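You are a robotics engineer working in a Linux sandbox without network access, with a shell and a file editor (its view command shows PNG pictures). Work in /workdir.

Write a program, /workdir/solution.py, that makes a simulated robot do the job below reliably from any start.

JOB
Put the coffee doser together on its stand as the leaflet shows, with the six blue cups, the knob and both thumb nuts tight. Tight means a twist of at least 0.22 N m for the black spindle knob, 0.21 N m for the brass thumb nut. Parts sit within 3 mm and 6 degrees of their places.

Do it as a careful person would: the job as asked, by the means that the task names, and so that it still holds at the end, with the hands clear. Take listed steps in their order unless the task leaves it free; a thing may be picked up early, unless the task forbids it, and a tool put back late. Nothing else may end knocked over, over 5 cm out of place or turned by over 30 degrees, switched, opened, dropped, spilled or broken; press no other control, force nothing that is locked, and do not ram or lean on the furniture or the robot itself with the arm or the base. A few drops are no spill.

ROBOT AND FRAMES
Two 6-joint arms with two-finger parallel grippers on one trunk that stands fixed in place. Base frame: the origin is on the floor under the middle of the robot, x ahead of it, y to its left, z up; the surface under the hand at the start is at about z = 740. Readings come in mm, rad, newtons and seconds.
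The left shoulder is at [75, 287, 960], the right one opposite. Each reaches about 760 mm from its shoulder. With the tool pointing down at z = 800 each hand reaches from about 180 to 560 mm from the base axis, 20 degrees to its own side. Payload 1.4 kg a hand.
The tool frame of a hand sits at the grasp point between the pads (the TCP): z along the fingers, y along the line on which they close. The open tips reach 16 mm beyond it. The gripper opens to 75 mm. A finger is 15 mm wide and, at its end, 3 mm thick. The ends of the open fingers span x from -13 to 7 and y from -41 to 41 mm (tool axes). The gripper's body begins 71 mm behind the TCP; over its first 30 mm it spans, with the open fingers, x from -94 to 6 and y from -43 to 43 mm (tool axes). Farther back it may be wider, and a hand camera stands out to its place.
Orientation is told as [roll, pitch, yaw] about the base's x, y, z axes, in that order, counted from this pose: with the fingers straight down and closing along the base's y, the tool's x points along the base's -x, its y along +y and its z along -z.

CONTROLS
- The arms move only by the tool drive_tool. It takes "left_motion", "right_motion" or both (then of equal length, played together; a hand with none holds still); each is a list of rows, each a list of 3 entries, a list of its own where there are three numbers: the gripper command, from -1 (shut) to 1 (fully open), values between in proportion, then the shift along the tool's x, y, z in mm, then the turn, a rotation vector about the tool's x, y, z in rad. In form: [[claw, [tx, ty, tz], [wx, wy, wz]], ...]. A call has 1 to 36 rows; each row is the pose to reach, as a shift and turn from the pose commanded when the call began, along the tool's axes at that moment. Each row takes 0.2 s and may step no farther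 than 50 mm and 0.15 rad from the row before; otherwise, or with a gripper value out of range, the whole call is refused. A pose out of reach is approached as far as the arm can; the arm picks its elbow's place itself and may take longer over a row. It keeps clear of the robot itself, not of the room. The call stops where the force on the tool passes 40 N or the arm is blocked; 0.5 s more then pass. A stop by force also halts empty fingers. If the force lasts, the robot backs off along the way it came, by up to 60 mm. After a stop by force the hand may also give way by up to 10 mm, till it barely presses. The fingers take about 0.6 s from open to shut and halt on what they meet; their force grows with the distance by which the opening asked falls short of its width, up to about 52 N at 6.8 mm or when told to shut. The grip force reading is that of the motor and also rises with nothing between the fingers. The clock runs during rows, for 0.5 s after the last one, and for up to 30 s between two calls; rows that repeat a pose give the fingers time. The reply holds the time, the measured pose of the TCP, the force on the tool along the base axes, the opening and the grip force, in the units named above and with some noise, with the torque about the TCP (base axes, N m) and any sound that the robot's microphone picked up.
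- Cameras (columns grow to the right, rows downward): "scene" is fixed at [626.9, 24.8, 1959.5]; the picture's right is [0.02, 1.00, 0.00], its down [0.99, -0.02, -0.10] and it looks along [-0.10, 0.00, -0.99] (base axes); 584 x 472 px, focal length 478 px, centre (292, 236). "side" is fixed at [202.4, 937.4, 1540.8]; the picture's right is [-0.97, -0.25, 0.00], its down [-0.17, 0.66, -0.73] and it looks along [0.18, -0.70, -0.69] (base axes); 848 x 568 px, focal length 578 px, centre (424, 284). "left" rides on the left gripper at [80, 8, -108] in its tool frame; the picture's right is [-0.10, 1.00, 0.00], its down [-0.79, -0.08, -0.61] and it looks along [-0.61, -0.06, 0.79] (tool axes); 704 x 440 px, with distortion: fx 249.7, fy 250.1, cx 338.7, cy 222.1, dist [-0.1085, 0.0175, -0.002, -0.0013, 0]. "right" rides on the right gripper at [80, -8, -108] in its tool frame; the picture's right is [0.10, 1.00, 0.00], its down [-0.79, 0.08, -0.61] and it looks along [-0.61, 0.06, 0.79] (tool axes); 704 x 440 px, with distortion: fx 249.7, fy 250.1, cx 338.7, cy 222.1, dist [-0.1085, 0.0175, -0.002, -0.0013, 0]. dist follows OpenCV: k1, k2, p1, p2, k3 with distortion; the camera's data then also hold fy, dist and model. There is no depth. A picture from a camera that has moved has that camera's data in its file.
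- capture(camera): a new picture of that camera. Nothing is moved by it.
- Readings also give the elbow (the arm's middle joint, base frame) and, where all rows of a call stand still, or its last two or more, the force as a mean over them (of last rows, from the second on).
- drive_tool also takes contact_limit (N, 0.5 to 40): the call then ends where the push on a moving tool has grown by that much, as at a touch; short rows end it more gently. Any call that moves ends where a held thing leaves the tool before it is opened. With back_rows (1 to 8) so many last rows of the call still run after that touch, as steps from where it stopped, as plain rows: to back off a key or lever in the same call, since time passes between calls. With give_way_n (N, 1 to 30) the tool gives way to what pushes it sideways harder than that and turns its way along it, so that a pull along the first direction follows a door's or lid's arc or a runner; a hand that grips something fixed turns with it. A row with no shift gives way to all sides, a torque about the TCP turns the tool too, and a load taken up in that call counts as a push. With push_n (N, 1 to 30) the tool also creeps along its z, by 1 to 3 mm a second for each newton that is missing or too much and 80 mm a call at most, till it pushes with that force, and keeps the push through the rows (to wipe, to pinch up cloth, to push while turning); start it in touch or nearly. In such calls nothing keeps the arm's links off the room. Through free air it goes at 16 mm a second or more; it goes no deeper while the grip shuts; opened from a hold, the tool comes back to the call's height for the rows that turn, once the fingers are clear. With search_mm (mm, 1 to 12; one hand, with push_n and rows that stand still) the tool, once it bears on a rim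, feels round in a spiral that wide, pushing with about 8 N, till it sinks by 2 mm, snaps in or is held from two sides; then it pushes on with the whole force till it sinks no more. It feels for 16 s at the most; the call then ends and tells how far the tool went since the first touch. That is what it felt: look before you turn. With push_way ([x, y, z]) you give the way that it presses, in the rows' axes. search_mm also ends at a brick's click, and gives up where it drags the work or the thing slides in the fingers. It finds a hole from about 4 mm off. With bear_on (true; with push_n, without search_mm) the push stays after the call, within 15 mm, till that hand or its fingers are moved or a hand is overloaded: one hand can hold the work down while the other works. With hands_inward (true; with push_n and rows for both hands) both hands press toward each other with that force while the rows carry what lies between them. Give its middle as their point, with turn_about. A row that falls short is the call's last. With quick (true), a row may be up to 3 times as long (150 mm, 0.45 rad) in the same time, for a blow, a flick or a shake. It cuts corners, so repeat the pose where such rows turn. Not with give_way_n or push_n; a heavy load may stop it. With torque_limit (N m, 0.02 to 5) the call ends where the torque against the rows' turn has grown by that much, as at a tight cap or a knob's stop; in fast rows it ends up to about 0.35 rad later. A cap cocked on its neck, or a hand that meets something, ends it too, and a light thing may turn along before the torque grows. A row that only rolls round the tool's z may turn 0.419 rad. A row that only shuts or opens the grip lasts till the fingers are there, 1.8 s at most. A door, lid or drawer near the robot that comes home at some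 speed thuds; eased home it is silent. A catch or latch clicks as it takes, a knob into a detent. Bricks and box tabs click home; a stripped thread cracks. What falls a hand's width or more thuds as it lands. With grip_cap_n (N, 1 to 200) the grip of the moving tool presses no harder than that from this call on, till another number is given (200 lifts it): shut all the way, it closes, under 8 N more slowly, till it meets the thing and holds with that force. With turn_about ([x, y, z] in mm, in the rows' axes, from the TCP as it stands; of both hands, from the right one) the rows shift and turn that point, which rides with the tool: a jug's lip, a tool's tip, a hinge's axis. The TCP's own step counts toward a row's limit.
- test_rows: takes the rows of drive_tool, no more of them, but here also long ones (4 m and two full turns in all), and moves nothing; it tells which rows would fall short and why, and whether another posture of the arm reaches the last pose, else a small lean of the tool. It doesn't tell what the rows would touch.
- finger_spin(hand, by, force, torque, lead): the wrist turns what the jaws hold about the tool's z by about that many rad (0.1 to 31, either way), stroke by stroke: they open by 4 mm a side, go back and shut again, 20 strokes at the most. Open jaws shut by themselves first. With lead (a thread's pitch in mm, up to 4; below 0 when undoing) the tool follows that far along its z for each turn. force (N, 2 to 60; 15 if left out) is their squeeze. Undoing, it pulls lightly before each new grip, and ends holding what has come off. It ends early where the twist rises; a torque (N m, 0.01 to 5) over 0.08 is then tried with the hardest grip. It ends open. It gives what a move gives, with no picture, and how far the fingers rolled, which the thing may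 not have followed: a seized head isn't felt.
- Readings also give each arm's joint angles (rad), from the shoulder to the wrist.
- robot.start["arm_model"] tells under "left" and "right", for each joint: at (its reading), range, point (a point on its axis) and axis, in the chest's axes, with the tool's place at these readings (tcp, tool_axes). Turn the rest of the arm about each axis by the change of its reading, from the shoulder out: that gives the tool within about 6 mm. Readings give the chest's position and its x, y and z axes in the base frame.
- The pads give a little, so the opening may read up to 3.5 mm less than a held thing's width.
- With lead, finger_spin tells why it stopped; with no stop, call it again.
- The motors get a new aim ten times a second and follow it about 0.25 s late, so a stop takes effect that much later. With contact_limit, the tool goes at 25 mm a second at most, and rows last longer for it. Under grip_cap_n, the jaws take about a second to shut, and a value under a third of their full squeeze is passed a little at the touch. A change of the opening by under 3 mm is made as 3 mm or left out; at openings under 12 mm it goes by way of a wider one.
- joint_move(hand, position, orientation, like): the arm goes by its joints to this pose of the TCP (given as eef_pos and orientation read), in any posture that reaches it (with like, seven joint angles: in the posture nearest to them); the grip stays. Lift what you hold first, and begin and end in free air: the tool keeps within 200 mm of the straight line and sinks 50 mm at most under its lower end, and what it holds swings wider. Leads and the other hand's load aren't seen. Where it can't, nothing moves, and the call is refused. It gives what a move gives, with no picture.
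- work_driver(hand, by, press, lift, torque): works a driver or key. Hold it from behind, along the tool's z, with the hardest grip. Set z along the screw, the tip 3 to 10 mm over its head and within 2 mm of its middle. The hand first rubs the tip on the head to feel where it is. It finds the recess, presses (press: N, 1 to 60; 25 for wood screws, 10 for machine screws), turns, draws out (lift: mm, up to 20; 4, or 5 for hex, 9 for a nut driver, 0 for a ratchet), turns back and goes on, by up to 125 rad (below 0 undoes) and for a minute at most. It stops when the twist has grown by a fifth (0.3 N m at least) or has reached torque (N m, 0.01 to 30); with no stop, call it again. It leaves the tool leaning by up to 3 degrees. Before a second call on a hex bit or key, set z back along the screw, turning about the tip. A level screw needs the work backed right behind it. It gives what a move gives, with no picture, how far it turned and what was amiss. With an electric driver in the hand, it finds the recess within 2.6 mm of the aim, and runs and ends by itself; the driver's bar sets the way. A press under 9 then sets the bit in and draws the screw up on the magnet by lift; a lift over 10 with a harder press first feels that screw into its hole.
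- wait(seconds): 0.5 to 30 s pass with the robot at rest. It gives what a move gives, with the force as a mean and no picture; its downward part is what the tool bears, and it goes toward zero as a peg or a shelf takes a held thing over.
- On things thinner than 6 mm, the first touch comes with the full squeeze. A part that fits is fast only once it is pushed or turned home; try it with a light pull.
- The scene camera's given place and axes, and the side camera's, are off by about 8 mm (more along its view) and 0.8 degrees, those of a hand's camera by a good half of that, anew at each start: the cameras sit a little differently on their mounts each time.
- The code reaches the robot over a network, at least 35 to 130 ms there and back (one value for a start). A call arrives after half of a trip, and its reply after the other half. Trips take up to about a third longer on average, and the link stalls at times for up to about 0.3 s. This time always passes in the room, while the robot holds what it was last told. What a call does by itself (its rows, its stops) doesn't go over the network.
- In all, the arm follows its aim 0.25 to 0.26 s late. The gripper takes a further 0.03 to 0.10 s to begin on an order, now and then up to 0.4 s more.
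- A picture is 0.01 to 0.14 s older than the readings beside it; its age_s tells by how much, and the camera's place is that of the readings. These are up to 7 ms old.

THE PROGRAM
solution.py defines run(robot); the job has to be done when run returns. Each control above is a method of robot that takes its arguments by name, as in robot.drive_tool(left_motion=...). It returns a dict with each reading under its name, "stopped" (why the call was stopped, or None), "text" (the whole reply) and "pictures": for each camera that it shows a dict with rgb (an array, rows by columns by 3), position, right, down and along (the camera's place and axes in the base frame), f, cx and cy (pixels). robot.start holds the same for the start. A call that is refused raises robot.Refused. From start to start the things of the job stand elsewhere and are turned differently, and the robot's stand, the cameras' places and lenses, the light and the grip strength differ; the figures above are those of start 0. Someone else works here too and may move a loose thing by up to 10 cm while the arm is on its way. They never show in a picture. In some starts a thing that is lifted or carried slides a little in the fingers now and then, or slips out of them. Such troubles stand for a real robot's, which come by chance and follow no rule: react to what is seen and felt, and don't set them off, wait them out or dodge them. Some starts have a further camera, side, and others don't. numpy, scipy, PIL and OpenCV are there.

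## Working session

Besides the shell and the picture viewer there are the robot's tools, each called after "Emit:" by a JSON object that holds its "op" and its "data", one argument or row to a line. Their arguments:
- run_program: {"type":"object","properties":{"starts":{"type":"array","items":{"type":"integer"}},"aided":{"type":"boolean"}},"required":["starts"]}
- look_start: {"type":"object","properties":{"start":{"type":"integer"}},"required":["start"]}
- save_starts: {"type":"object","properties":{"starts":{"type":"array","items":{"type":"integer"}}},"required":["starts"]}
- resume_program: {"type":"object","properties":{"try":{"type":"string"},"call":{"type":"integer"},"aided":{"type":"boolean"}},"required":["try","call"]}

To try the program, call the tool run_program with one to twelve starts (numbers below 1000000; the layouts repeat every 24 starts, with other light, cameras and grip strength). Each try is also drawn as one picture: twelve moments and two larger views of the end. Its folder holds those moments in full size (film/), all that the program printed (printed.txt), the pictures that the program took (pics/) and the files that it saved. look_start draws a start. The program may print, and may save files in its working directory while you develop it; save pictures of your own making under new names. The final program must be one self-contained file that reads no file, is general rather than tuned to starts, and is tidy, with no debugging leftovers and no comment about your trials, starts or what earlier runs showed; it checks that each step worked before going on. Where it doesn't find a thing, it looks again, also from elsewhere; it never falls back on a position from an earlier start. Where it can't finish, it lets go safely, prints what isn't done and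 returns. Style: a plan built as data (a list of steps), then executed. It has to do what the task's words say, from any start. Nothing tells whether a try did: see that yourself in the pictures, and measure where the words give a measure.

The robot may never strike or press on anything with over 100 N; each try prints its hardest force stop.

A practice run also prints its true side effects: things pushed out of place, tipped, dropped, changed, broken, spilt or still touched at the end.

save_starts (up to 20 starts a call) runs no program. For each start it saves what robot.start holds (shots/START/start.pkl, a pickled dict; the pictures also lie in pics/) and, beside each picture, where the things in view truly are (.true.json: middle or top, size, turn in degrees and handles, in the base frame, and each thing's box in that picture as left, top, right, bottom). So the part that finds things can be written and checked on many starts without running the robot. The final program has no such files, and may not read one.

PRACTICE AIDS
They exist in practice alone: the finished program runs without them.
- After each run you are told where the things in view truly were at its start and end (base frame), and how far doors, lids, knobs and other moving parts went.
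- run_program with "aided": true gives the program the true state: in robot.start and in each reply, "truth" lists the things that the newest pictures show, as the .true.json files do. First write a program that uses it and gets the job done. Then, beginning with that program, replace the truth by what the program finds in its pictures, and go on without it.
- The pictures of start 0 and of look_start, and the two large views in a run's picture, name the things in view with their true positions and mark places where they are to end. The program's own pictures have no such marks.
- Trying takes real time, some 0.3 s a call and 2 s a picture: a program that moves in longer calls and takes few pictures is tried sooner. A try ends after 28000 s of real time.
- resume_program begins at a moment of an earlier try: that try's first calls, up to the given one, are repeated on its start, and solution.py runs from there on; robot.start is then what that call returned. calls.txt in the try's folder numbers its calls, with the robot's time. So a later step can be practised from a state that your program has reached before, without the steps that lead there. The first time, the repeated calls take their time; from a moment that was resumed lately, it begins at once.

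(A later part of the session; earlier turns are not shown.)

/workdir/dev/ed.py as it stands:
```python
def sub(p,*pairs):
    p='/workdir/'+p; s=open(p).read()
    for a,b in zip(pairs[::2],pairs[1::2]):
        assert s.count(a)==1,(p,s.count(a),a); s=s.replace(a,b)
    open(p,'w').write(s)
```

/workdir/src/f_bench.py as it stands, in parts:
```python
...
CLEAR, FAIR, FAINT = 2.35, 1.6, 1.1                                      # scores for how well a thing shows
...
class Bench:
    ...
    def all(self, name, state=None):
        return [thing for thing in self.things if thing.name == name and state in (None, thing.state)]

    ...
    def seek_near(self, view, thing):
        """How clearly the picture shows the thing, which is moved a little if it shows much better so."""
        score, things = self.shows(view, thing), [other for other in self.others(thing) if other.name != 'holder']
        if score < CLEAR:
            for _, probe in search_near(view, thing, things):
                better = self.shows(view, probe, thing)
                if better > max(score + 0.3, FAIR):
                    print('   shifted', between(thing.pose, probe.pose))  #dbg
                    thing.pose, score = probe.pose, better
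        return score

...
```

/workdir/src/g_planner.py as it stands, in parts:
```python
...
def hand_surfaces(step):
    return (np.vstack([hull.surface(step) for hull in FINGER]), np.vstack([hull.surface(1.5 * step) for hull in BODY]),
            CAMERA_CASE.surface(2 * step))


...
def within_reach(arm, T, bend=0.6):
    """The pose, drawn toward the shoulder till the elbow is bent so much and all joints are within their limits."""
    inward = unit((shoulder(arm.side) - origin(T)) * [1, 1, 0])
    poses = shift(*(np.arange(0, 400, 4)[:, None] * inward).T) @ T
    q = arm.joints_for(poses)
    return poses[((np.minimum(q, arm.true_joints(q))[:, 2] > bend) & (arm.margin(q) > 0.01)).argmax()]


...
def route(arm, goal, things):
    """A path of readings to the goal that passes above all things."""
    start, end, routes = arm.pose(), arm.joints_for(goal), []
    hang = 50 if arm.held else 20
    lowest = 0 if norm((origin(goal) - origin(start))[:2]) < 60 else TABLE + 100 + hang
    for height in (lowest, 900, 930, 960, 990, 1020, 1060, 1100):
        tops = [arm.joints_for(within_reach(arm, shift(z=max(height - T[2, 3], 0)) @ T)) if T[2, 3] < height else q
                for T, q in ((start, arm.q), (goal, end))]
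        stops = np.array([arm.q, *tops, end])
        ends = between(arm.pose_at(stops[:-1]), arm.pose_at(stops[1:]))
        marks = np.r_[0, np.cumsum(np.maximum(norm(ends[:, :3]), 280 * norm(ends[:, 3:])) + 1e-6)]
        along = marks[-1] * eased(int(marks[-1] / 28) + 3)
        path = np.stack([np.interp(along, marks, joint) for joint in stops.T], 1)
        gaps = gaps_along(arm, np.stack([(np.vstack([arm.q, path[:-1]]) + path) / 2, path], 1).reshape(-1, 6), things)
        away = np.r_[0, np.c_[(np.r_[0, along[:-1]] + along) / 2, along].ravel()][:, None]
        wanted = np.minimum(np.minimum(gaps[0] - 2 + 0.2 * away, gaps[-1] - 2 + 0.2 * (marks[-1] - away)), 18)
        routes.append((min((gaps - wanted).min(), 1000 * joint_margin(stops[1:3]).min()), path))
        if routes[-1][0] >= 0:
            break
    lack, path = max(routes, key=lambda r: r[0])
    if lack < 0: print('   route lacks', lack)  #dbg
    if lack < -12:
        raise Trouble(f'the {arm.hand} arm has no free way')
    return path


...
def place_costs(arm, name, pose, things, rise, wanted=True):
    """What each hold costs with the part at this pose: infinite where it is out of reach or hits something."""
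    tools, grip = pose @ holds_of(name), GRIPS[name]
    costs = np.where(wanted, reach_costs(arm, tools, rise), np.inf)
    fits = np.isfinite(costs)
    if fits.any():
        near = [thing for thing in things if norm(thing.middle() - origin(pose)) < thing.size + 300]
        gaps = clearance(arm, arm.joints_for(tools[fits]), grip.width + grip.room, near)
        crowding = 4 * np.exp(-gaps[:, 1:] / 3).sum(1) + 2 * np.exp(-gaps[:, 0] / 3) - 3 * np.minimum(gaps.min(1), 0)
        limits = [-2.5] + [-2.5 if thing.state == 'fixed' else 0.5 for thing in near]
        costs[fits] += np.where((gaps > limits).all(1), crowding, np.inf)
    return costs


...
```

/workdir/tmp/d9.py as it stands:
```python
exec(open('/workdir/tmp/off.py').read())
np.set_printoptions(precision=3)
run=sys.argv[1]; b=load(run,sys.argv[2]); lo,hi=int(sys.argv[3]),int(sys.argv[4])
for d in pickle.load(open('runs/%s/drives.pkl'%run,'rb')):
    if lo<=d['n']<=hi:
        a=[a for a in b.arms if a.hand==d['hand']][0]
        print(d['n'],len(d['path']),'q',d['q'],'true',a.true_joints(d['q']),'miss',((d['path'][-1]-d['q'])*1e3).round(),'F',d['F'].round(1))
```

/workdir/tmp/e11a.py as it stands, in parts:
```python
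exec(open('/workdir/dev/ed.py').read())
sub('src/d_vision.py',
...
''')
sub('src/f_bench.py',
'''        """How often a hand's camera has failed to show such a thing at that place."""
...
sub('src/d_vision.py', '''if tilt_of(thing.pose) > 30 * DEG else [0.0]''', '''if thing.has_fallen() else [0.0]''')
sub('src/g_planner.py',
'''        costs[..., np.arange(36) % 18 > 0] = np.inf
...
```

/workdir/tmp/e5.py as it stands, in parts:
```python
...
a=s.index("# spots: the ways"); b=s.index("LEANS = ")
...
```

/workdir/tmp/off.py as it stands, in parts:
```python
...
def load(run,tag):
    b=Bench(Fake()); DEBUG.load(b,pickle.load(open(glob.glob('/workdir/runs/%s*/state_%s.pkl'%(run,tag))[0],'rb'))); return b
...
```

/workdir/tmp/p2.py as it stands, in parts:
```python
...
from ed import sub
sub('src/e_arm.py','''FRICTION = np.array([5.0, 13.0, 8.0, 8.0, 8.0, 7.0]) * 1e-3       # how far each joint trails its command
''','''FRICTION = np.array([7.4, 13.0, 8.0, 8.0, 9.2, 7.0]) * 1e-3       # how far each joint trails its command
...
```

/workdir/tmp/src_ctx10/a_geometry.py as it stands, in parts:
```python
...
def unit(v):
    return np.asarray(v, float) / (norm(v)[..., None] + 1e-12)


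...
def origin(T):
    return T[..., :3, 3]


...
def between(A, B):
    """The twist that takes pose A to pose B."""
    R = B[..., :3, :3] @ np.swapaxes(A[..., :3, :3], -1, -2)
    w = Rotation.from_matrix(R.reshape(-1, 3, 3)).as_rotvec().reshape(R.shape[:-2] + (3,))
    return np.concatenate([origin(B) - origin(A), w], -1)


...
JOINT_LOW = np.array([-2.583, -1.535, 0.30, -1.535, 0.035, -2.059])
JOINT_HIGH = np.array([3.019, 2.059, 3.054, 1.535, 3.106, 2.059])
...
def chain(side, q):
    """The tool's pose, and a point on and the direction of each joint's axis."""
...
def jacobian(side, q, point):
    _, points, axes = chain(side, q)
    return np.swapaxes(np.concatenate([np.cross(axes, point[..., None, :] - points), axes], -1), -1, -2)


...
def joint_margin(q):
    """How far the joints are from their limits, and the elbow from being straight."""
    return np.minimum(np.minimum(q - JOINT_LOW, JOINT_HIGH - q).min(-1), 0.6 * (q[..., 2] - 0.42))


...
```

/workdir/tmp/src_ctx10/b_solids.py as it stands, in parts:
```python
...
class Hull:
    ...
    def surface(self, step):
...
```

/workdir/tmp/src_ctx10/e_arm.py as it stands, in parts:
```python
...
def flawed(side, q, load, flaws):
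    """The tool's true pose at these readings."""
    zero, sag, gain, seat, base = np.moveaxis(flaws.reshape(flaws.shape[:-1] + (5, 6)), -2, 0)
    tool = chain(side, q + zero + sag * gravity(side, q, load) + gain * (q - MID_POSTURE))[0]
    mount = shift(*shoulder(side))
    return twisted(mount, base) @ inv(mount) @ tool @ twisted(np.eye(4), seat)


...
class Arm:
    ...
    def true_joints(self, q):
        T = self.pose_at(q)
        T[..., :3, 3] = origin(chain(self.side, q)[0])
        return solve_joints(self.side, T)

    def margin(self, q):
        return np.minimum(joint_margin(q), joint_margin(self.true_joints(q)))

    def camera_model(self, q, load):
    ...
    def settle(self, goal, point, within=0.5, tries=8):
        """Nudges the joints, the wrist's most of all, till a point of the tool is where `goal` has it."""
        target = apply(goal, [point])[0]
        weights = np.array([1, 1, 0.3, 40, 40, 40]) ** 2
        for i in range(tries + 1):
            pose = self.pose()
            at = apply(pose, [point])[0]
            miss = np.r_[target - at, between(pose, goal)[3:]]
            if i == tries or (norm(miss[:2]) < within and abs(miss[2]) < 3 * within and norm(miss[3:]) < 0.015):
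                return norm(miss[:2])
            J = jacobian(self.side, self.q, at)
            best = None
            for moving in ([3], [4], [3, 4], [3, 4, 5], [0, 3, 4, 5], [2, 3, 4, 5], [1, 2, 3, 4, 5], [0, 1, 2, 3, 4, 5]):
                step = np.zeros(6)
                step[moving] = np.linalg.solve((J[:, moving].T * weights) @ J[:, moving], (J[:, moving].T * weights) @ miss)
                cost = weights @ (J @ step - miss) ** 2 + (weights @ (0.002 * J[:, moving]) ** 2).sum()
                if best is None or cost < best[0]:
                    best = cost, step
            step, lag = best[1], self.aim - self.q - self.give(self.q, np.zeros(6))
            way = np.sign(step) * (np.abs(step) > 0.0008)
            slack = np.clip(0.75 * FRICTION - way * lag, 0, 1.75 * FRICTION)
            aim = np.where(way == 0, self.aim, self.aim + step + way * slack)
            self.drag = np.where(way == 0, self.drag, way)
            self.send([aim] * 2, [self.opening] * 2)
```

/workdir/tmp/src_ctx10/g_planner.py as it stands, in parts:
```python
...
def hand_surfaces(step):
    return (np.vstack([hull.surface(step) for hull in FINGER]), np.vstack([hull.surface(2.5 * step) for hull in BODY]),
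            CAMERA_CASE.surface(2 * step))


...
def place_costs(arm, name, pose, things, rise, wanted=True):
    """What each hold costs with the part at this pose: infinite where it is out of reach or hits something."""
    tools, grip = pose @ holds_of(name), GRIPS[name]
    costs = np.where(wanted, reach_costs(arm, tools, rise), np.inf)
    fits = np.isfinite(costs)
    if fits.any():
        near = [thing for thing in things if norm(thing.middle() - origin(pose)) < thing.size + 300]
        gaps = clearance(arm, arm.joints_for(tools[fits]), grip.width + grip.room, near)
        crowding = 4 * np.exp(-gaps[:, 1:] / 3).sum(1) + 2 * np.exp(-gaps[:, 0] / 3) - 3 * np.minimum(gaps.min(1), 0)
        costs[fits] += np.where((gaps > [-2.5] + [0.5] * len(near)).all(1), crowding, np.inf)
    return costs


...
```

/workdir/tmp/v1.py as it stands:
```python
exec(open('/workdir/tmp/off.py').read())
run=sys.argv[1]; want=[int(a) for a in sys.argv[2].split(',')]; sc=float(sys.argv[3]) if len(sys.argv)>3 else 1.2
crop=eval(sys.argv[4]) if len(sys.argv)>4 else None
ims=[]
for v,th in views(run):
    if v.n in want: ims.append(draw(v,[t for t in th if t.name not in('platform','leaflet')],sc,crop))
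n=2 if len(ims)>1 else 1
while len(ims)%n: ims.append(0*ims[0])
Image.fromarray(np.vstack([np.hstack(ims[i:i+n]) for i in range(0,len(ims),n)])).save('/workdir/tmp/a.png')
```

Emit:
{"op": "run_program", "data": {
  "starts": [210,258,282,306],
  "aided": true
}}

```text
start 210: the program ran to its end; ended at 859 s after 396 calls; force stops 0; side effects: none; picture: runs/041_start210/film.png
truly, at the start (base frame, mm): white wear plate middle [631.0, 321.0, 751.0], turned -72.0 degrees; cup rotor middle [427.0, 256.0, 758.0], turned -83.0 degrees; blue dosing cup middle [420.0, -406.0, 762.0], turned 170.0 degrees; blue dosing cup middle [487.0, -319.0, 762.0], turned -3.0 degrees; blue dosing cup middle [372.0, -21.0, 762.0], turned -111.0 degrees; blue dosing cup middle [570.0, -407.0, 762.0], turned -73.0 degrees; blue dosing cup middle [349.0, -286.0, 762.0], turned -142.0 degrees; blue dosing cup middle [412.0, -118.0, 762.0], turned 15.0 degrees; gold top disc middle [529.0, 462.0, 752.0], turned -99.0 degrees; black spacer middle [403.0, 128.0, 762.0], turned -152.0 degrees; black spacer middle [441.0, 74.0, 762.0], turned -117.0 degrees; hopper bridge middle [588.0, -125.0, 746.0], turned 1.0 degrees; clear hopper middle [628.0, -235.0, 788.0], turned -90.0 degrees; hopper lid middle [784.0, -313.0, 755.0], turned -62.0 degrees; black spindle knob middle [702.0, 78.0, 751.0], turned 84.0 degrees; brass thumb nut middle [310.0, -21.0, 747.0], turned 166.0 degrees
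truly, at the end (base frame, mm): white wear plate middle [568.0, 55.0, 796.0], turned -90.0 degrees; cup rotor middle [568.0, 55.0, 813.0], turned -90.0 degrees; blue dosing cup middle [542.0, 10.0, 817.0], turned -139.0 degrees; blue dosing cup middle [594.0, 10.0, 817.0], turned 38.0 degrees; blue dosing cup middle [620.0, 55.0, 817.0], turned -71.0 degrees; blue dosing cup middle [542.0, 100.0, 817.0], turned -23.0 degrees; blue dosing cup middle [516.0, 55.0, 817.0], turned -111.0 degrees; blue dosing cup middle [593.0, 101.0, 817.0], turned 36.0 degrees; gold top disc middle [568.0, 55.0, 843.0], turned -149.0 degrees; black spacer middle [620.0, -42.0, 821.0], turned -171.0 degrees; black spacer middle [620.0, 152.0, 821.0], turned -107.0 degrees; hopper bridge middle [588.0, -125.0, 746.0], turned 1.0 degrees; clear hopper middle [628.0, -235.0, 788.0], turned -90.0 degrees; hopper lid middle [784.0, -313.0, 755.0], turned -62.0 degrees; black spindle knob middle [702.0, 78.0, 751.0], turned 84.0 degrees; brass thumb nut middle [310.0, -21.0, 747.0], turned 166.0 degrees
Trouble: a move of the left arm was refused: row 1 steps farther than a row can; nothing moved
Trouble: no hand can take the knob to its place
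Trouble: no hand can take the knob to its place
Trouble: no hand can take the knob to its place
Trouble: no hand can take the knob to its place
Trouble: no hand can take the knob to its place
Trouble: no hand can take the knob to its place
Not done: put on the knob
Not done: screw down the knob
Not done: put on the bridge
Not done: put on the nut
Not done: screw down the nut
Not done: put on the nut
Not done: screw down the nut
Not done: put on the hopper
Not done: put on the lid
END t 858.6 calls 396 cpu 188.22223166

start 258: the program ran to its end; ended at 904 s after 417 calls; force stops 0; side effects: none; picture: runs/041_start258/film.png
truly, at the start (base frame, mm): white wear plate middle [631.0, 321.0, 751.0], turned -72.0 degrees; cup rotor middle [427.0, 256.0, 758.0], turned -83.0 degrees; blue dosing cup middle [420.0, -406.0, 762.0], turned 170.0 degrees; blue dosing cup middle [487.0, -319.0, 762.0], turned -3.0 degrees; blue dosing cup middle [372.0, -21.0, 762.0], turned -111.0 degrees; blue dosing cup middle [570.0, -407.0, 762.0], turned -73.0 degrees; blue dosing cup middle [349.0, -286.0, 762.0], turned -142.0 degrees; blue dosing cup middle [412.0, -118.0, 762.0], turned 15.0 degrees; gold top disc middle [529.0, 462.0, 752.0], turned -99.0 degrees; black spacer middle [403.0, 128.0, 762.0], turned -152.0 degrees; black spacer middle [441.0, 74.0, 762.0], turned -117.0 degrees; hopper bridge middle [588.0, -125.0, 746.0], turned 1.0 degrees; clear hopper middle [628.0, -235.0, 788.0], turned -90.0 degrees; hopper lid middle [784.0, -313.0, 755.0], turned -62.0 degrees; black spindle knob middle [702.0, 78.0, 751.0], turned 84.0 degrees; brass thumb nut middle [310.0, -21.0, 747.0], turned 166.0 degrees
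truly, at the end (base frame, mm): white wear plate middle [568.0, 55.0, 796.0], turned -90.0 degrees; cup rotor middle [568.0, 55.0, 813.0], turned -90.0 degrees; blue dosing cup middle [542.0, 100.0, 817.0], turned -138.0 degrees; blue dosing cup middle [594.0, 10.0, 817.0], turned 38.0 degrees; blue dosing cup middle [620.0, 55.0, 817.0], turned -54.0 degrees; blue dosing cup middle [542.0, 10.0, 817.0], turned -33.0 degrees; blue dosing cup middle [516.0, 55.0, 817.0], turned -110.0 degrees; blue dosing cup middle [593.0, 101.0, 817.0], turned 36.0 degrees; gold top disc middle [568.0, 55.0, 843.0], turned -150.0 degrees; black spacer middle [620.0, -42.0, 821.0], turned -170.0 degrees; black spacer middle [620.0, 152.0, 821.0], turned -106.0 degrees; hopper bridge middle [588.0, -125.0, 746.0], turned 1.0 degrees; clear hopper middle [628.0, -235.0, 788.0], turned -90.0 degrees; hopper lid middle [784.0, -313.0, 755.0], turned -62.0 degrees; black spindle knob middle [702.0, 78.0, 751.0], turned 84.0 degrees; brass thumb nut middle [310.0, -21.0, 747.0], turned 166.0 degrees
Trouble: a move of the left arm was refused: row 1 steps farther than a row can; nothing moved
Trouble: the cup is not where it was
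Trouble: no hand can take the knob to its place
Trouble: no hand can take the knob to its place
Trouble: no hand can take the knob to its place
Trouble: no hand can take the knob to its place
Trouble: no hand can take the knob to its place
Trouble: no hand can take the knob to its place
Not done: put on the knob
Not done: screw down the knob
Not done: put on the bridge
Not done: put on the nut
Not done: screw down the nut
Not done: put on the nut
Not done: screw down the nut
Not done: put on the hopper
Not done: put on the lid
END t 904.2 calls 417 cpu 200.315221934

start 282: the program ran to its end; ended at 909 s after 441 calls; force stops 2, the hardest at 40 N; side effects: none; picture: runs/041_start282/film.png
truly, at the start (base frame, mm): white wear plate middle [631.0, 321.0, 751.0], turned -72.0 degrees; cup rotor middle [427.0, 256.0, 758.0], turned -83.0 degrees; blue dosing cup middle [420.0, -406.0, 762.0], turned 170.0 degrees; blue dosing cup middle [487.0, -319.0, 762.0], turned -3.0 degrees; blue dosing cup middle [372.0, -21.0, 762.0], turned -111.0 degrees; blue dosing cup middle [570.0, -407.0, 762.0], turned -73.0 degrees; blue dosing cup middle [349.0, -286.0, 762.0], turned -142.0 degrees; blue dosing cup middle [412.0, -118.0, 762.0], turned 15.0 degrees; gold top disc middle [529.0, 462.0, 752.0], turned -99.0 degrees; black spacer middle [403.0, 128.0, 762.0], turned -152.0 degrees; black spacer middle [441.0, 74.0, 762.0], turned -117.0 degrees; hopper bridge middle [588.0, -125.0, 746.0], turned 1.0 degrees; clear hopper middle [628.0, -235.0, 788.0], turned -90.0 degrees; hopper lid middle [784.0, -313.0, 755.0], turned -62.0 degrees; black spindle knob middle [702.0, 78.0, 751.0], turned 84.0 degrees; brass thumb nut middle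 [310.0, -21.0, 747.0], turned 166.0 degrees
truly, at the end (base frame, mm): white wear plate middle [568.0, 55.0, 796.0], turned -91.0 degrees; cup rotor middle [568.0, 55.0, 813.0], turned -90.0 degrees; blue dosing cup middle [542.0, 10.0, 817.0], turned -140.0 degrees; blue dosing cup middle [542.0, 100.0, 817.0], turned 30.0 degrees; blue dosing cup middle [620.0, 55.0, 817.0], turned -71.0 degrees; blue dosing cup middle [594.0, 10.0, 817.0], turned -13.0 degrees; blue dosing cup middle [516.0, 55.0, 817.0], turned -122.0 degrees; blue dosing cup middle [594.0, 100.0, 817.0], turned 36.0 degrees; gold top disc middle [568.0, 55.0, 843.0], turned -150.0 degrees; black spacer middle [620.0, -42.0, 821.0], turned -170.0 degrees; black spacer middle [620.0, 152.0, 821.0], turned -107.0 degrees; hopper bridge middle [588.0, -125.0, 746.0], turned 1.0 degrees; clear hopper middle [628.0, -235.0, 788.0], turned -90.0 degrees; hopper lid middle [784.0, -313.0, 755.0], turned -62.0 degrees; black spindle knob middle [702.0, 78.0, 751.0], turned 84.0 degrees; brass thumb nut middle [310.0, -21.0, 747.0], turned 166.0 degrees
Trouble: the left arm was stopped: stopped in row 2 (left hand): the force on the tool passed its limit at 40 N (the readings are from after the stop); the commanded pose is now the measured one
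Trouble: the left arm was stopped: stopped in row 7 (left hand): the force on the tool passed its limit at 40 N (the readings are from after the stop); the commanded pose is now the measured one
Trouble: the fingers have missed the cup
Trouble: no hand can take the knob to its place
Trouble: no hand can take the knob to its place
Trouble: no hand can take the knob to its place
Trouble: no hand can take the knob to its place
Trouble: no hand can take the knob to its place
Trouble: no hand can take the knob to its place
Not done: put on the knob
Not done: screw down the knob
Not done: put on the bridge
Not done: put on the nut
Not done: screw down the nut
Not done: put on the nut
Not done: screw do

start 306: the program ran to its end; ended at 848 s after 391 calls; force stops 0; side effects: none; picture: runs/041_start306/film.png
truly, at the start (base frame, mm): white wear plate middle [631.0, 321.0, 751.0], turned -72.0 degrees; cup rotor middle [427.0, 256.0, 758.0], turned -83.0 degrees; blue dosing cup middle [420.0, -406.0, 762.0], turned 170.0 degrees; blue dosing cup middle [487.0, -319.0, 762.0], turned -3.0 degrees; blue dosing cup middle [372.0, -21.0, 762.0], turned -111.0 degrees; blue dosing cup middle [570.0, -407.0, 762.0], turned -73.0 degrees; blue dosing cup middle [349.0, -286.0, 762.0], turned -142.0 degrees; blue dosing cup middle [412.0, -118.0, 762.0], turned 15.0 degrees; gold top disc middle [529.0, 462.0, 752.0], turned -99.0 degrees; black spacer middle [403.0, 128.0, 762.0], turned -152.0 degrees; black spacer middle [441.0, 74.0, 762.0], turned -117.0 degrees; hopper bridge middle [588.0, -125.0, 746.0], turned 1.0 degrees; clear hopper middle [628.0, -235.0, 788.0], turned -90.0 degrees; hopper lid middle [784.0, -313.0, 755.0],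 turned -62.0 degrees; black spindle knob middle [702.0, 78.0, 751.0], turned 84.0 degrees; brass thumb nut middle [310.0, -21.0, 747.0], turned 166.0 degrees
truly, at the end (base frame, mm): white wear plate middle [568.0, 55.0, 796.0], turned -89.0 degrees; cup rotor middle [568.0, 55.0, 813.0], turned -90.0 degrees; blue dosing cup middle [542.0, 10.0, 817.0], turned -140.0 degrees; blue dosing cup middle [594.0, 11.0, 817.0], turned 37.0 degrees; blue dosing cup middle [620.0, 55.0, 817.0], turned -71.0 degrees; blue dosing cup middle [541.0, 100.0, 817.0], turned -18.0 degrees; blue dosing cup middle [516.0, 55.0, 817.0], turned -122.0 degrees; blue dosing cup middle [593.0, 101.0, 817.0], turned 35.0 degrees; gold top disc middle [568.0, 55.0, 843.0], turned -150.0 degrees; black spacer middle [620.0, -42.0, 821.0], turned -172.0 degrees; black spacer middle [620.0, 152.0, 821.0], turned -108.0 degrees; hopper bridge middle [588.0, -125.0, 746.0], turned 1.0 degrees; clear hopper middle [628.0, -235.0, 788.0], turned -90.0 degrees; hopper lid middle [784.0, -313.0, 755.0], turned -62.0 degrees; black spindle knob middle [702.0, 78.0, 751.0], turned 84.0 degrees; brass thumb nut middle [310.0, -21.0, 747.0], turned 166.0 degrees
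Trouble: a move of the left arm was refused: row 1 steps farther than a row can; nothing moved
Trouble: no hand can take the knob to its place
Trouble: no hand can take the knob to its place
Trouble: no hand can take the knob to its place
Trouble: no hand can take the knob to its place
Trouble: no hand can take the knob to its place
Trouble: no hand can take the knob to its place
Not done: put on the knob
Not done: screw down the knob
Not done: put on the bridge
Not done: put on the nut
Not done: screw down the nut
Not done: put on the nut
Not done: screw down the nut
Not done: put on the hopper
Not done: put on the lid
END t 847.9 calls 391 cpu 181.73696994099998
```

```bash
cd /workdir; for r in 041_start210 041_start282; do awk '/state ready/,/state s01/' runs/$r/log.txt | cut -c1-220 | head -50; done; grep -n -B12 -A6 "missed the cup" runs/041_start282/log.txt | grep -v "stops so far"| cut -c1-200
```

```text
== state ready call 39 t 120.8
** pick knob [707.2  79.3 740. ] left cost 14.6 lean 53 yaw -23 -> 37 [-8.   3.4 28.9] to [375. 530. 740.] tilt 0 -> 0 t 121
   wide 0.5227148883582057 0.7617315234199443
   look#43 l d [-4.5  0.6  1. ] [-5.5 -7.5 -2. ] sta0.76 kno0.63
   wide 0.1578914044249796 0.7493247987409247
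   surprise [-18.8   6.3   2.1   4.4   7.8  -2.3]
   wide 0.21909978300807154 0.7069582723669169
   look#47 l d [-17.7   5.5   2.3] [ 5.  -0.7  5.3] sta0.71 kno0.72
Trouble: a move of the left arm was refused: row 1 steps farther than a row can; nothing moved
   route lacks -0.2940681585335774
   find holder [(1.28, [503.2, -24.1, 740.0], 0)]
== state s01 call 54 t 202.7
== state ready call 40 t 120.9
** pick knob [724.3  52.6 740. ] left cost 23.6 lean 55 yaw -27 -> 33 [-7.9  4.  28.7] to [410. 495. 740.] tilt 0 -> 0 t 121
   wide 0.4528293572958664 0.6989052415098532
   look#44 l d [-4.7  2.   0.8] [-3.8 -5.6 -0.8] sta0.70 kno0.61
   wide 0.32126453950647715 None
   look#46 l d [-0.3  0.1  0.4] [4.  9.9 0.6] sta0.32 kno0.26
   [47 drive_tool] stops so far: 1, the hardest at 40 N | stopped in row 2 (left hand): the force on the tool passed its limit at 40 N (the readings are from after the stop); the commanded pose is now the measured one
Trouble: the left arm was stopped: stopped in row 2 (left hand): the force on the tool passed its limit at 40 N (the readings are from after the stop); the commanded pose is now the measured one
   [48 drive_tool] stops so far: 1, the hardest at 40 N
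   [49 joint_move] stops so far: 1, the hardest at 40 N
   [50 joint_move] stops so far: 1, the hardest at 40 N
   [51 drive_tool] stops so far: 2, the hardest at 40 N | stopped in row 7 (left hand): the force on the tool passed its limit at 40 N (the readings are from after the stop); the commanded pose is now the measured one
Trouble: the left arm was stopped: stopped in row 7 (left hand): the force on the tool passed its limit at 40 N (the readings are from after the stop); the commanded pose is now the measured one
   [52 drive_tool] stops so far: 2, the hardest at 40 N
   [53 joint_move] stops so far: 2, the hardest at 40 N
   [54 joint_move] stops so far: 2, the hardest at 40 N
   [55 drive_tool] stops so far: 2, the hardest at 40 N
   [56 drive_tool] stops so far: 2, the hardest at 40 N
   find holder [(1.27, [653.4, -260.2, 740.0], 0)]
== state s01 call 57 t 198.0
279-== state s06 call 211 t 483.0
280-** pick cup [ 509.5 -344.9  740. ] right cost 1.7 lean 44 yaw 10 -> 30 [-4.2 -0.7 31. ] to [564.6  74.1 795. ] tilt 0 -> 0 t 483
282-   look#214 r d [ 0.4  0.7 -2.6] [ 7.6 -2.6  0.9] sta0.75 pla0.75 rot0.73 cup0.15
283-   shows cup 0.55 0.1
284-   shows cup 1.63 0.26
285-   shifted [28.3 12.8  0.  -0.   0.   0. ]
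287-   look#216 r d [ 0.5  0.2 -1.4] [ 1.  -1.1  2.1] sta0.77 pla0.82 rot0.75 cup0.34
288-   settle [-0.4  0.2 -0.4  2.3  2.   2.6]
290-   gap 0.0 38.5
291:Trouble: the fingers have missed the cup
297-   find holder [(1.27, [654.1, -260.8, 740.0], 0)]
```

```bash
cd /workdir; python3 tmp/d9.py 041_start210 ready 38 54; python3 tmp/v1.py 041_start210 43,45,47 1 2>&1 | tail -3; ls runs/041_start210/film runs/041_start210/pics | head -60 | tr '\n' ' '; sed -n 38,54p runs/041_start210/calls.txt
```

```text
38 28 q [-1.352 -0.026  1.656  1.415  1.57   0.082] true [-1.336 -0.137  1.755  1.306  1.601  0.116] miss [ -7.   8.  -4.   6.  -9. -13.] F [ 0.9  2.5  1.  -0.  -0.   0. ]
42 32 q [ 0.3    1.297  0.66   0.347  1.441 -0.089] true [ 0.309  1.194  0.926  0.087  1.483 -0.065] miss [-0.  6. -3. -0.  8.  6.] F [-1.7 -0.1  0.8  0.   0.1  0.1]
44 8 q [ 0.303  1.559  0.312  0.405  1.46  -0.075] true [ 0.312  1.374  0.754  0.054  1.502 -0.051] miss [ -3.  35. -72.  74.  -7.  -8.] F [-2.3  0.5  3.5  0.   0.  -0. ]
49 6 q [ 0.305  1.298  0.674  0.223  1.457 -0.077] true [ 0.314  1.214  0.911 -0.024  1.5   -0.054] miss [ -2.  13. -39. 113.   4.   2.] F [ 3.6 -1.9 -7.2 -0.3 -0.1 -0.1]
53 37 q [-1.365 -0.059  1.7    1.408  1.568  0.089] true [-1.349 -0.17   1.794  1.303  1.599  0.124] miss [ 4. -6.  8. -7. -3. -4.] F [1.8 2.1 2.1 0.  0.  0. ]
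runs/041_start210/film: 00_0s.png 01_74s.png 02_203s.png 03_294s.png 04_421s.png 05_698s.png 06_795s.png 07_822s.png 08_831s.png 09_841s.png 10_853s.png 11_859s.png  runs/041_start210/pics: 000_left.json 000_left.png 000_right.json 000_right.png 000_scene.json 000_scene.png 000_side.json 000_side.png 007_scene.json 007_scene.png 011_right.json 011_right.png 014_right.json 014_right.png 016_right.json 016_right.png 019_right.json 019_right.png 021_right.json 021_right.png 024_right.json 024_right.png 026_right.json 026_right.png 033_left.json 033_left.png 036_left.json 036_left.png 039_left.json 039_left.png 042_left.json 042_left.png 044_left.json 044_left.png 047_left.json 047_left.png 049_left.json 049_left.png 052_scene.json 052_scene.png 053_scene.json 053_scene.png 057_left.json 057_left.png 060_left.json 38 120.8 s drive_tool
39 120.9 s capture
40 131.7 s capture
41 169.5 s drive_tool
42 171.2 s drive_tool
43 171.3 s capture
44 178.8 s drive_tool
45 179.0 s capture
46 183.1 s wait
47 183.2 s capture
48 189.2 s drive_tool
49 190.0 s joint_move
50 190.8 s joint_move
51 198.9 s drive_tool
52 202.7 s drive_tool
53 202.7 s capture
54 219.1 s capture
```

View /workdir/tmp/a.png

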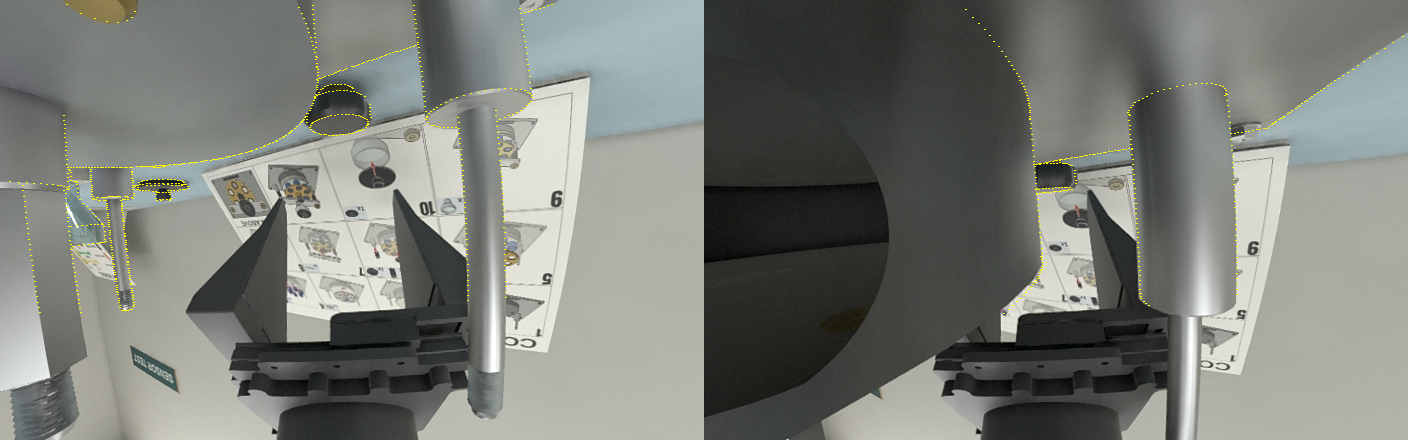

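```bash
cd /workdir; cat > tmp/r1.py <<'EOF'
exec(open('/workdir/tmp/off.py').read())
for spec in sys.argv[1:]:
    run,tag,hand=spec.split(':')
    b=load(run,tag); arm=[a for a in b.arms if a.hand[0]==hand][0]
    rows=[]
    for q,load_,seen,w in arm.sightings:
        T=flawed(arm.side,q,load_,arm.flaws); miss=between(T@arm.mount,seen)
        read,pts,_=chain(arm.side,q); T0=T.copy(); T0[:3,3]=origin(read)
        tw=between(read,T0); J=jacobian(arm.side,q,origin(read)); dq=np.linalg.solve(J,tw)
        rad=unit(pts[3]-pts[1])
        second=between(T0,chain(arm.side,q+dq)[0])[:3]@rad
        rows.append((q[2],dq[2],second,miss[:3]@rad,np.sqrt(rad@w[:3,:3]@rad)))
    rows=np.array(sorted(rows)); print(spec,len(rows)); 
    for r in rows[:14]: print('   q3 %.2f dq3 %.2f second %.1f seen %.1f w %.1f'%tuple(r))
    print('   rest: second %.1f seen %.1f'%(rows[14:,2].mean(),rows[14:,3].mean()))
EOF
python3 tmp/r1.py 041_start210:s12:l 038_start237:s21:l 040_start253:s21:l 040_start262:s21:r
```

```text
041_start210:s12:l 50
   q3 0.31 dq3 2.17 second -272.2 seen -23.6 w 1.9
   q3 0.66 dq3 0.37 second -9.5 seen -5.0 w 2.0
   q3 0.74 dq3 0.37 second -8.0 seen -2.7 w 1.4
   q3 0.77 dq3 0.34 second -7.6 seen -1.1 w 1.9
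   q3 0.77 dq3 0.35 second -7.3 seen 0.3 w 1.5
   q3 0.81 dq3 0.33 second -6.7 seen -0.5 w 1.7
   q3 0.82 dq3 0.33 second -6.7 seen -0.6 w 1.7
   q3 0.83 dq3 0.31 second -6.3 seen -0.4 w 1.9
   q3 0.87 dq3 0.30 second -5.6 seen -0.2 w 1.7
   q3 0.88 dq3 0.30 second -5.6 seen -0.2 w 1.7
   q3 0.88 dq3 0.30 second -5.5 seen -0.8 w 1.8
   q3 0.89 dq3 0.28 second -5.2 seen 0.2 w 1.9
   q3 0.89 dq3 0.30 second -5.4 seen 0.1 w 1.8
   q3 0.89 dq3 0.28 second -5.1 seen 0.5 w 1.9
   rest: second -2.5 seen 0.0
038_start237:s21:l 112
   q3 0.76 dq3 0.21 second -2.8 seen -0.3 w 1.6
   q3 0.79 dq3 0.21 second -3.0 seen -0.4 w 0.5
   q3 0.81 dq3 0.20 second -2.6 seen 0.0 w 0.3
   q3 0.82 dq3 0.21 second -2.8 seen -0.7 w 0.8
   q3 0.84 dq3 0.19 second -2.4 seen 0.1 w 0.9
   q3 0.88 dq3 0.19 second -2.2 seen -1.1 w 1.0
   q3 0.88 dq3 0.21 second -2.4 seen -1.4 w 1.8
   q3 0.89 dq3 0.18 second -2.1 seen -1.2 w 0.6
   q3 0.90 dq3 0.20 second -2.2 seen -0.9 w 1.8
   q3 0.90 dq3 0.17 second -1.7 seen -0.9 w 1.8
   q3 0.92 dq3 0.18 second -2.1 seen 0.1 w 0.6
   q3 0.92 dq3 0.17 second -1.6 seen -0.7 w 1.7
   q3 0.93 dq3 0.19 second -2.1 seen -0.6 w 1.7
   q3 0.93 dq3 0.16 second -1.6 seen -0.5 w 1.7
   rest: second -0.6 seen -0.1
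040_start253:s21:l 83
   q3 0.84 dq3 -0.17 second -2.0 seen 0.1 w 1.7
   q3 0.88 dq3 -0.16 second -1.7 seen -0.0 w 1.7
   q3 0.92 dq3 -0.15 second -1.6 seen 0.1 w 1.8
   q3 0.93 dq3 -0.18 second -1.6 seen 0.4 w 1.2
   q3 0.95 dq3 -0.15 second -1.5 seen -0.2 w 1.8
   q3 0.95 dq3 -0.15 second -1.4 seen 0.1 w 1.8
   q3 0.96 dq3 -0.14 second -1.4 seen -0.1 w 1.8
   q3 0.96 dq3 -0.14 second -1.4 seen -0.1 w 1.8
   q3 0.96 dq3 -0.14 second -1.4 seen -0.1 w 1.8
   q3 0.97 dq3 -0.14 second -1.4 seen -0.2 w 1.8
   q3 0.97 dq3 -0.14 second -1.4 seen 0.0 w 1.8
   q3 0.98 dq3 -0.17 second -2.2 seen -1.0 w 1.9
   q3 0.99 dq3 -0.22 second -2.6 seen -0.3 w 1.4
   q3 0.99 dq3 -0.17 second -1.6 seen 0.4 w 1.4
   rest: second -1.3 seen -0.1
040_start262:s21:r 55
   q3 0.39 dq3 -0.64 second -27.0 seen -9.1 w 1.6
   q3 0.39 dq3 -0.64 second -26.7 seen -9.0 w 1.6
   q3 0.57 dq3 -0.27 second -5.3 seen -1.1 w 1.6
   q3 0.76 dq3 -0.18 second -2.5 seen -0.8 w 1.5
   q3 0.78 dq3 -0.13 second -1.8 seen -0.5 w 0.4
   q3 0.78 dq3 -0.13 second -1.8 seen -0.5 w 0.9
   q3 0.80 dq3 -0.16 second -2.3 seen 0.7 w 1.5
   q3 0.82 dq3 -0.16 second -2.2 seen 0.4 w 1.5
   q3 0.83 dq3 -0.14 second -1.9 seen 0.0 w 0.4
   q3 0.92 dq3 -0.14 second -1.1 seen 0.3 w 1.3
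   q3 0.93 dq3 -0.14 second -1.0 seen 1.5 w 1.1
   q3 0.94 dq3 -0.15 second -1.9 seen -0.2 w 1.9
   q3 0.97 dq3 -0.14 second -1.1 seen 1.5 w 1.3
   q3 0.97 dq3 -0.17 second -2.0 seen 0.4 w 1.7
   rest: second -0.9 seen -0.2
```

```bash
cd /workdir; python3 - <<'EOF'
exec(open('/workdir/dev/ed.py').read())
sub('src/g_planner.py',
'''        limits = [-2.5] + [-2.5 if thing.state == 'fixed' else 0.5 for thing in near]
        costs[fits] += np.where((gaps > limits).all(1), crowding, np.inf)
''','''        costs[fits] += np.where((gaps > [-2.5] + [0.5] * len(near)).all(1), crowding, np.inf)
''','hull.surface(1.5 * step)','hull.surface(2.5 * step)',
'''    return poses[((np.minimum(q, arm.true_joints(q))[:, 2] > bend) & (arm.margin(q) > 0.01)).argmax()]''',
'''    return poses[((arm.bend(q) > bend) & (arm.margin(q) > 0.01)).argmax()]''')
sub('src/e_arm.py',
'''    def margin(self, q):
        return np.minimum(joint_margin(q), joint_margin(self.true_joints(q)))
''','''    def bend(self, q):
        """The elbow's angle for judging reach.  An elbow that is more bent than it reads can't straighten fully."""
        read, true = q[..., 2], self.true_joints(q)[..., 2]
        return np.minimum(true, read - 0.7 * (true - read))

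    def margin(self, q):
        """How far the joints are from their limits, and the elbow from being straight."""
        return np.min([joint_margin(q), joint_margin(self.true_joints(q)), 0.6 * (self.bend(q) - 0.42)], 0)
''',
'''            step, lag = best[1], self.aim''','''            step, lag = best[1] / max(1, np.abs(best[1]).max() / 0.04), self.aim''')
sub('src/a_geometry.py','''    """How far the joints are from their limits, and the elbow from being straight."""
    return np.minimum(np.minimum(q - JOINT_LOW, JOINT_HIGH - q).min(-1), 0.6 * (q[..., 2] - 0.42))
''','''    return np.minimum(q - JOINT_LOW, JOINT_HIGH - q).min(-1)
''')
sub('src/g_planner.py','1000 * joint_margin(stops[1:3]).min()','1000 * (arm.margin(stops[1:3]).min() + 0.02)')
sub('src/f_bench.py','max(score + 0.3, FAIR)','max(score + 0.3, FAIR + 0.4)')
EOF
A="036_start216 040_start241 028_start194 040_start243 040_start244 040_start245 028_start198 038_start223 038_start224 040_start249 036_start202 038_start227"
B="040_start252 040_start253 028_start206 038_start231 038_start232 038_start233 041_start210 036_start211 036_start212 038_start237 040_start262 038_start239"
export OMP_NUM_THREADS=1 OPENBLAS_NUM_THREADS=1; python3 tmp/p6.py $A | sh tmp/short.sh > tmp/o1.txt & python3 tmp/p6.py $B | sh tmp/short.sh > tmp/o2.txt; wait; cat tmp/o1.txt tmp/o2.txt
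```

```text
Still running in the background as job /tmp/bash_jobs.1000/cac165f812aa (pid 11223).
```

```bash
cd /workdir; cat /tmp/bash_jobs.1000/cac165f812aa/rc; cat tmp/o1.txt tmp/o2.txt | cut -c1-260; wc -l src/*; cat dev/build.py
```

```text
  157 src/a_geometry.py
  143 src/b_solids.py
  145 src/c_parts.py
  338 src/d_vision.py
  231 src/e_arm.py
  230 src/f_bench.py
  247 src/g_planner.py
   76 src/h_skills.py
  236 src/i_handling.py
  113 src/j_screwing.py
   90 src/k_plan.py
 2006 total
import sys,glob
src=''.join(open(f).read() for f in sorted(glob.glob('/workdir/src/*.py')))
for extra in sys.argv[1:]: src+='\n\n'+open(extra).read()
open('/workdir/solution.py','w').write(src)
compile(src,'solution.py','exec')cat: /tmp/bash_jobs.1000/cac165f812aa/rc: No such file or directory
```

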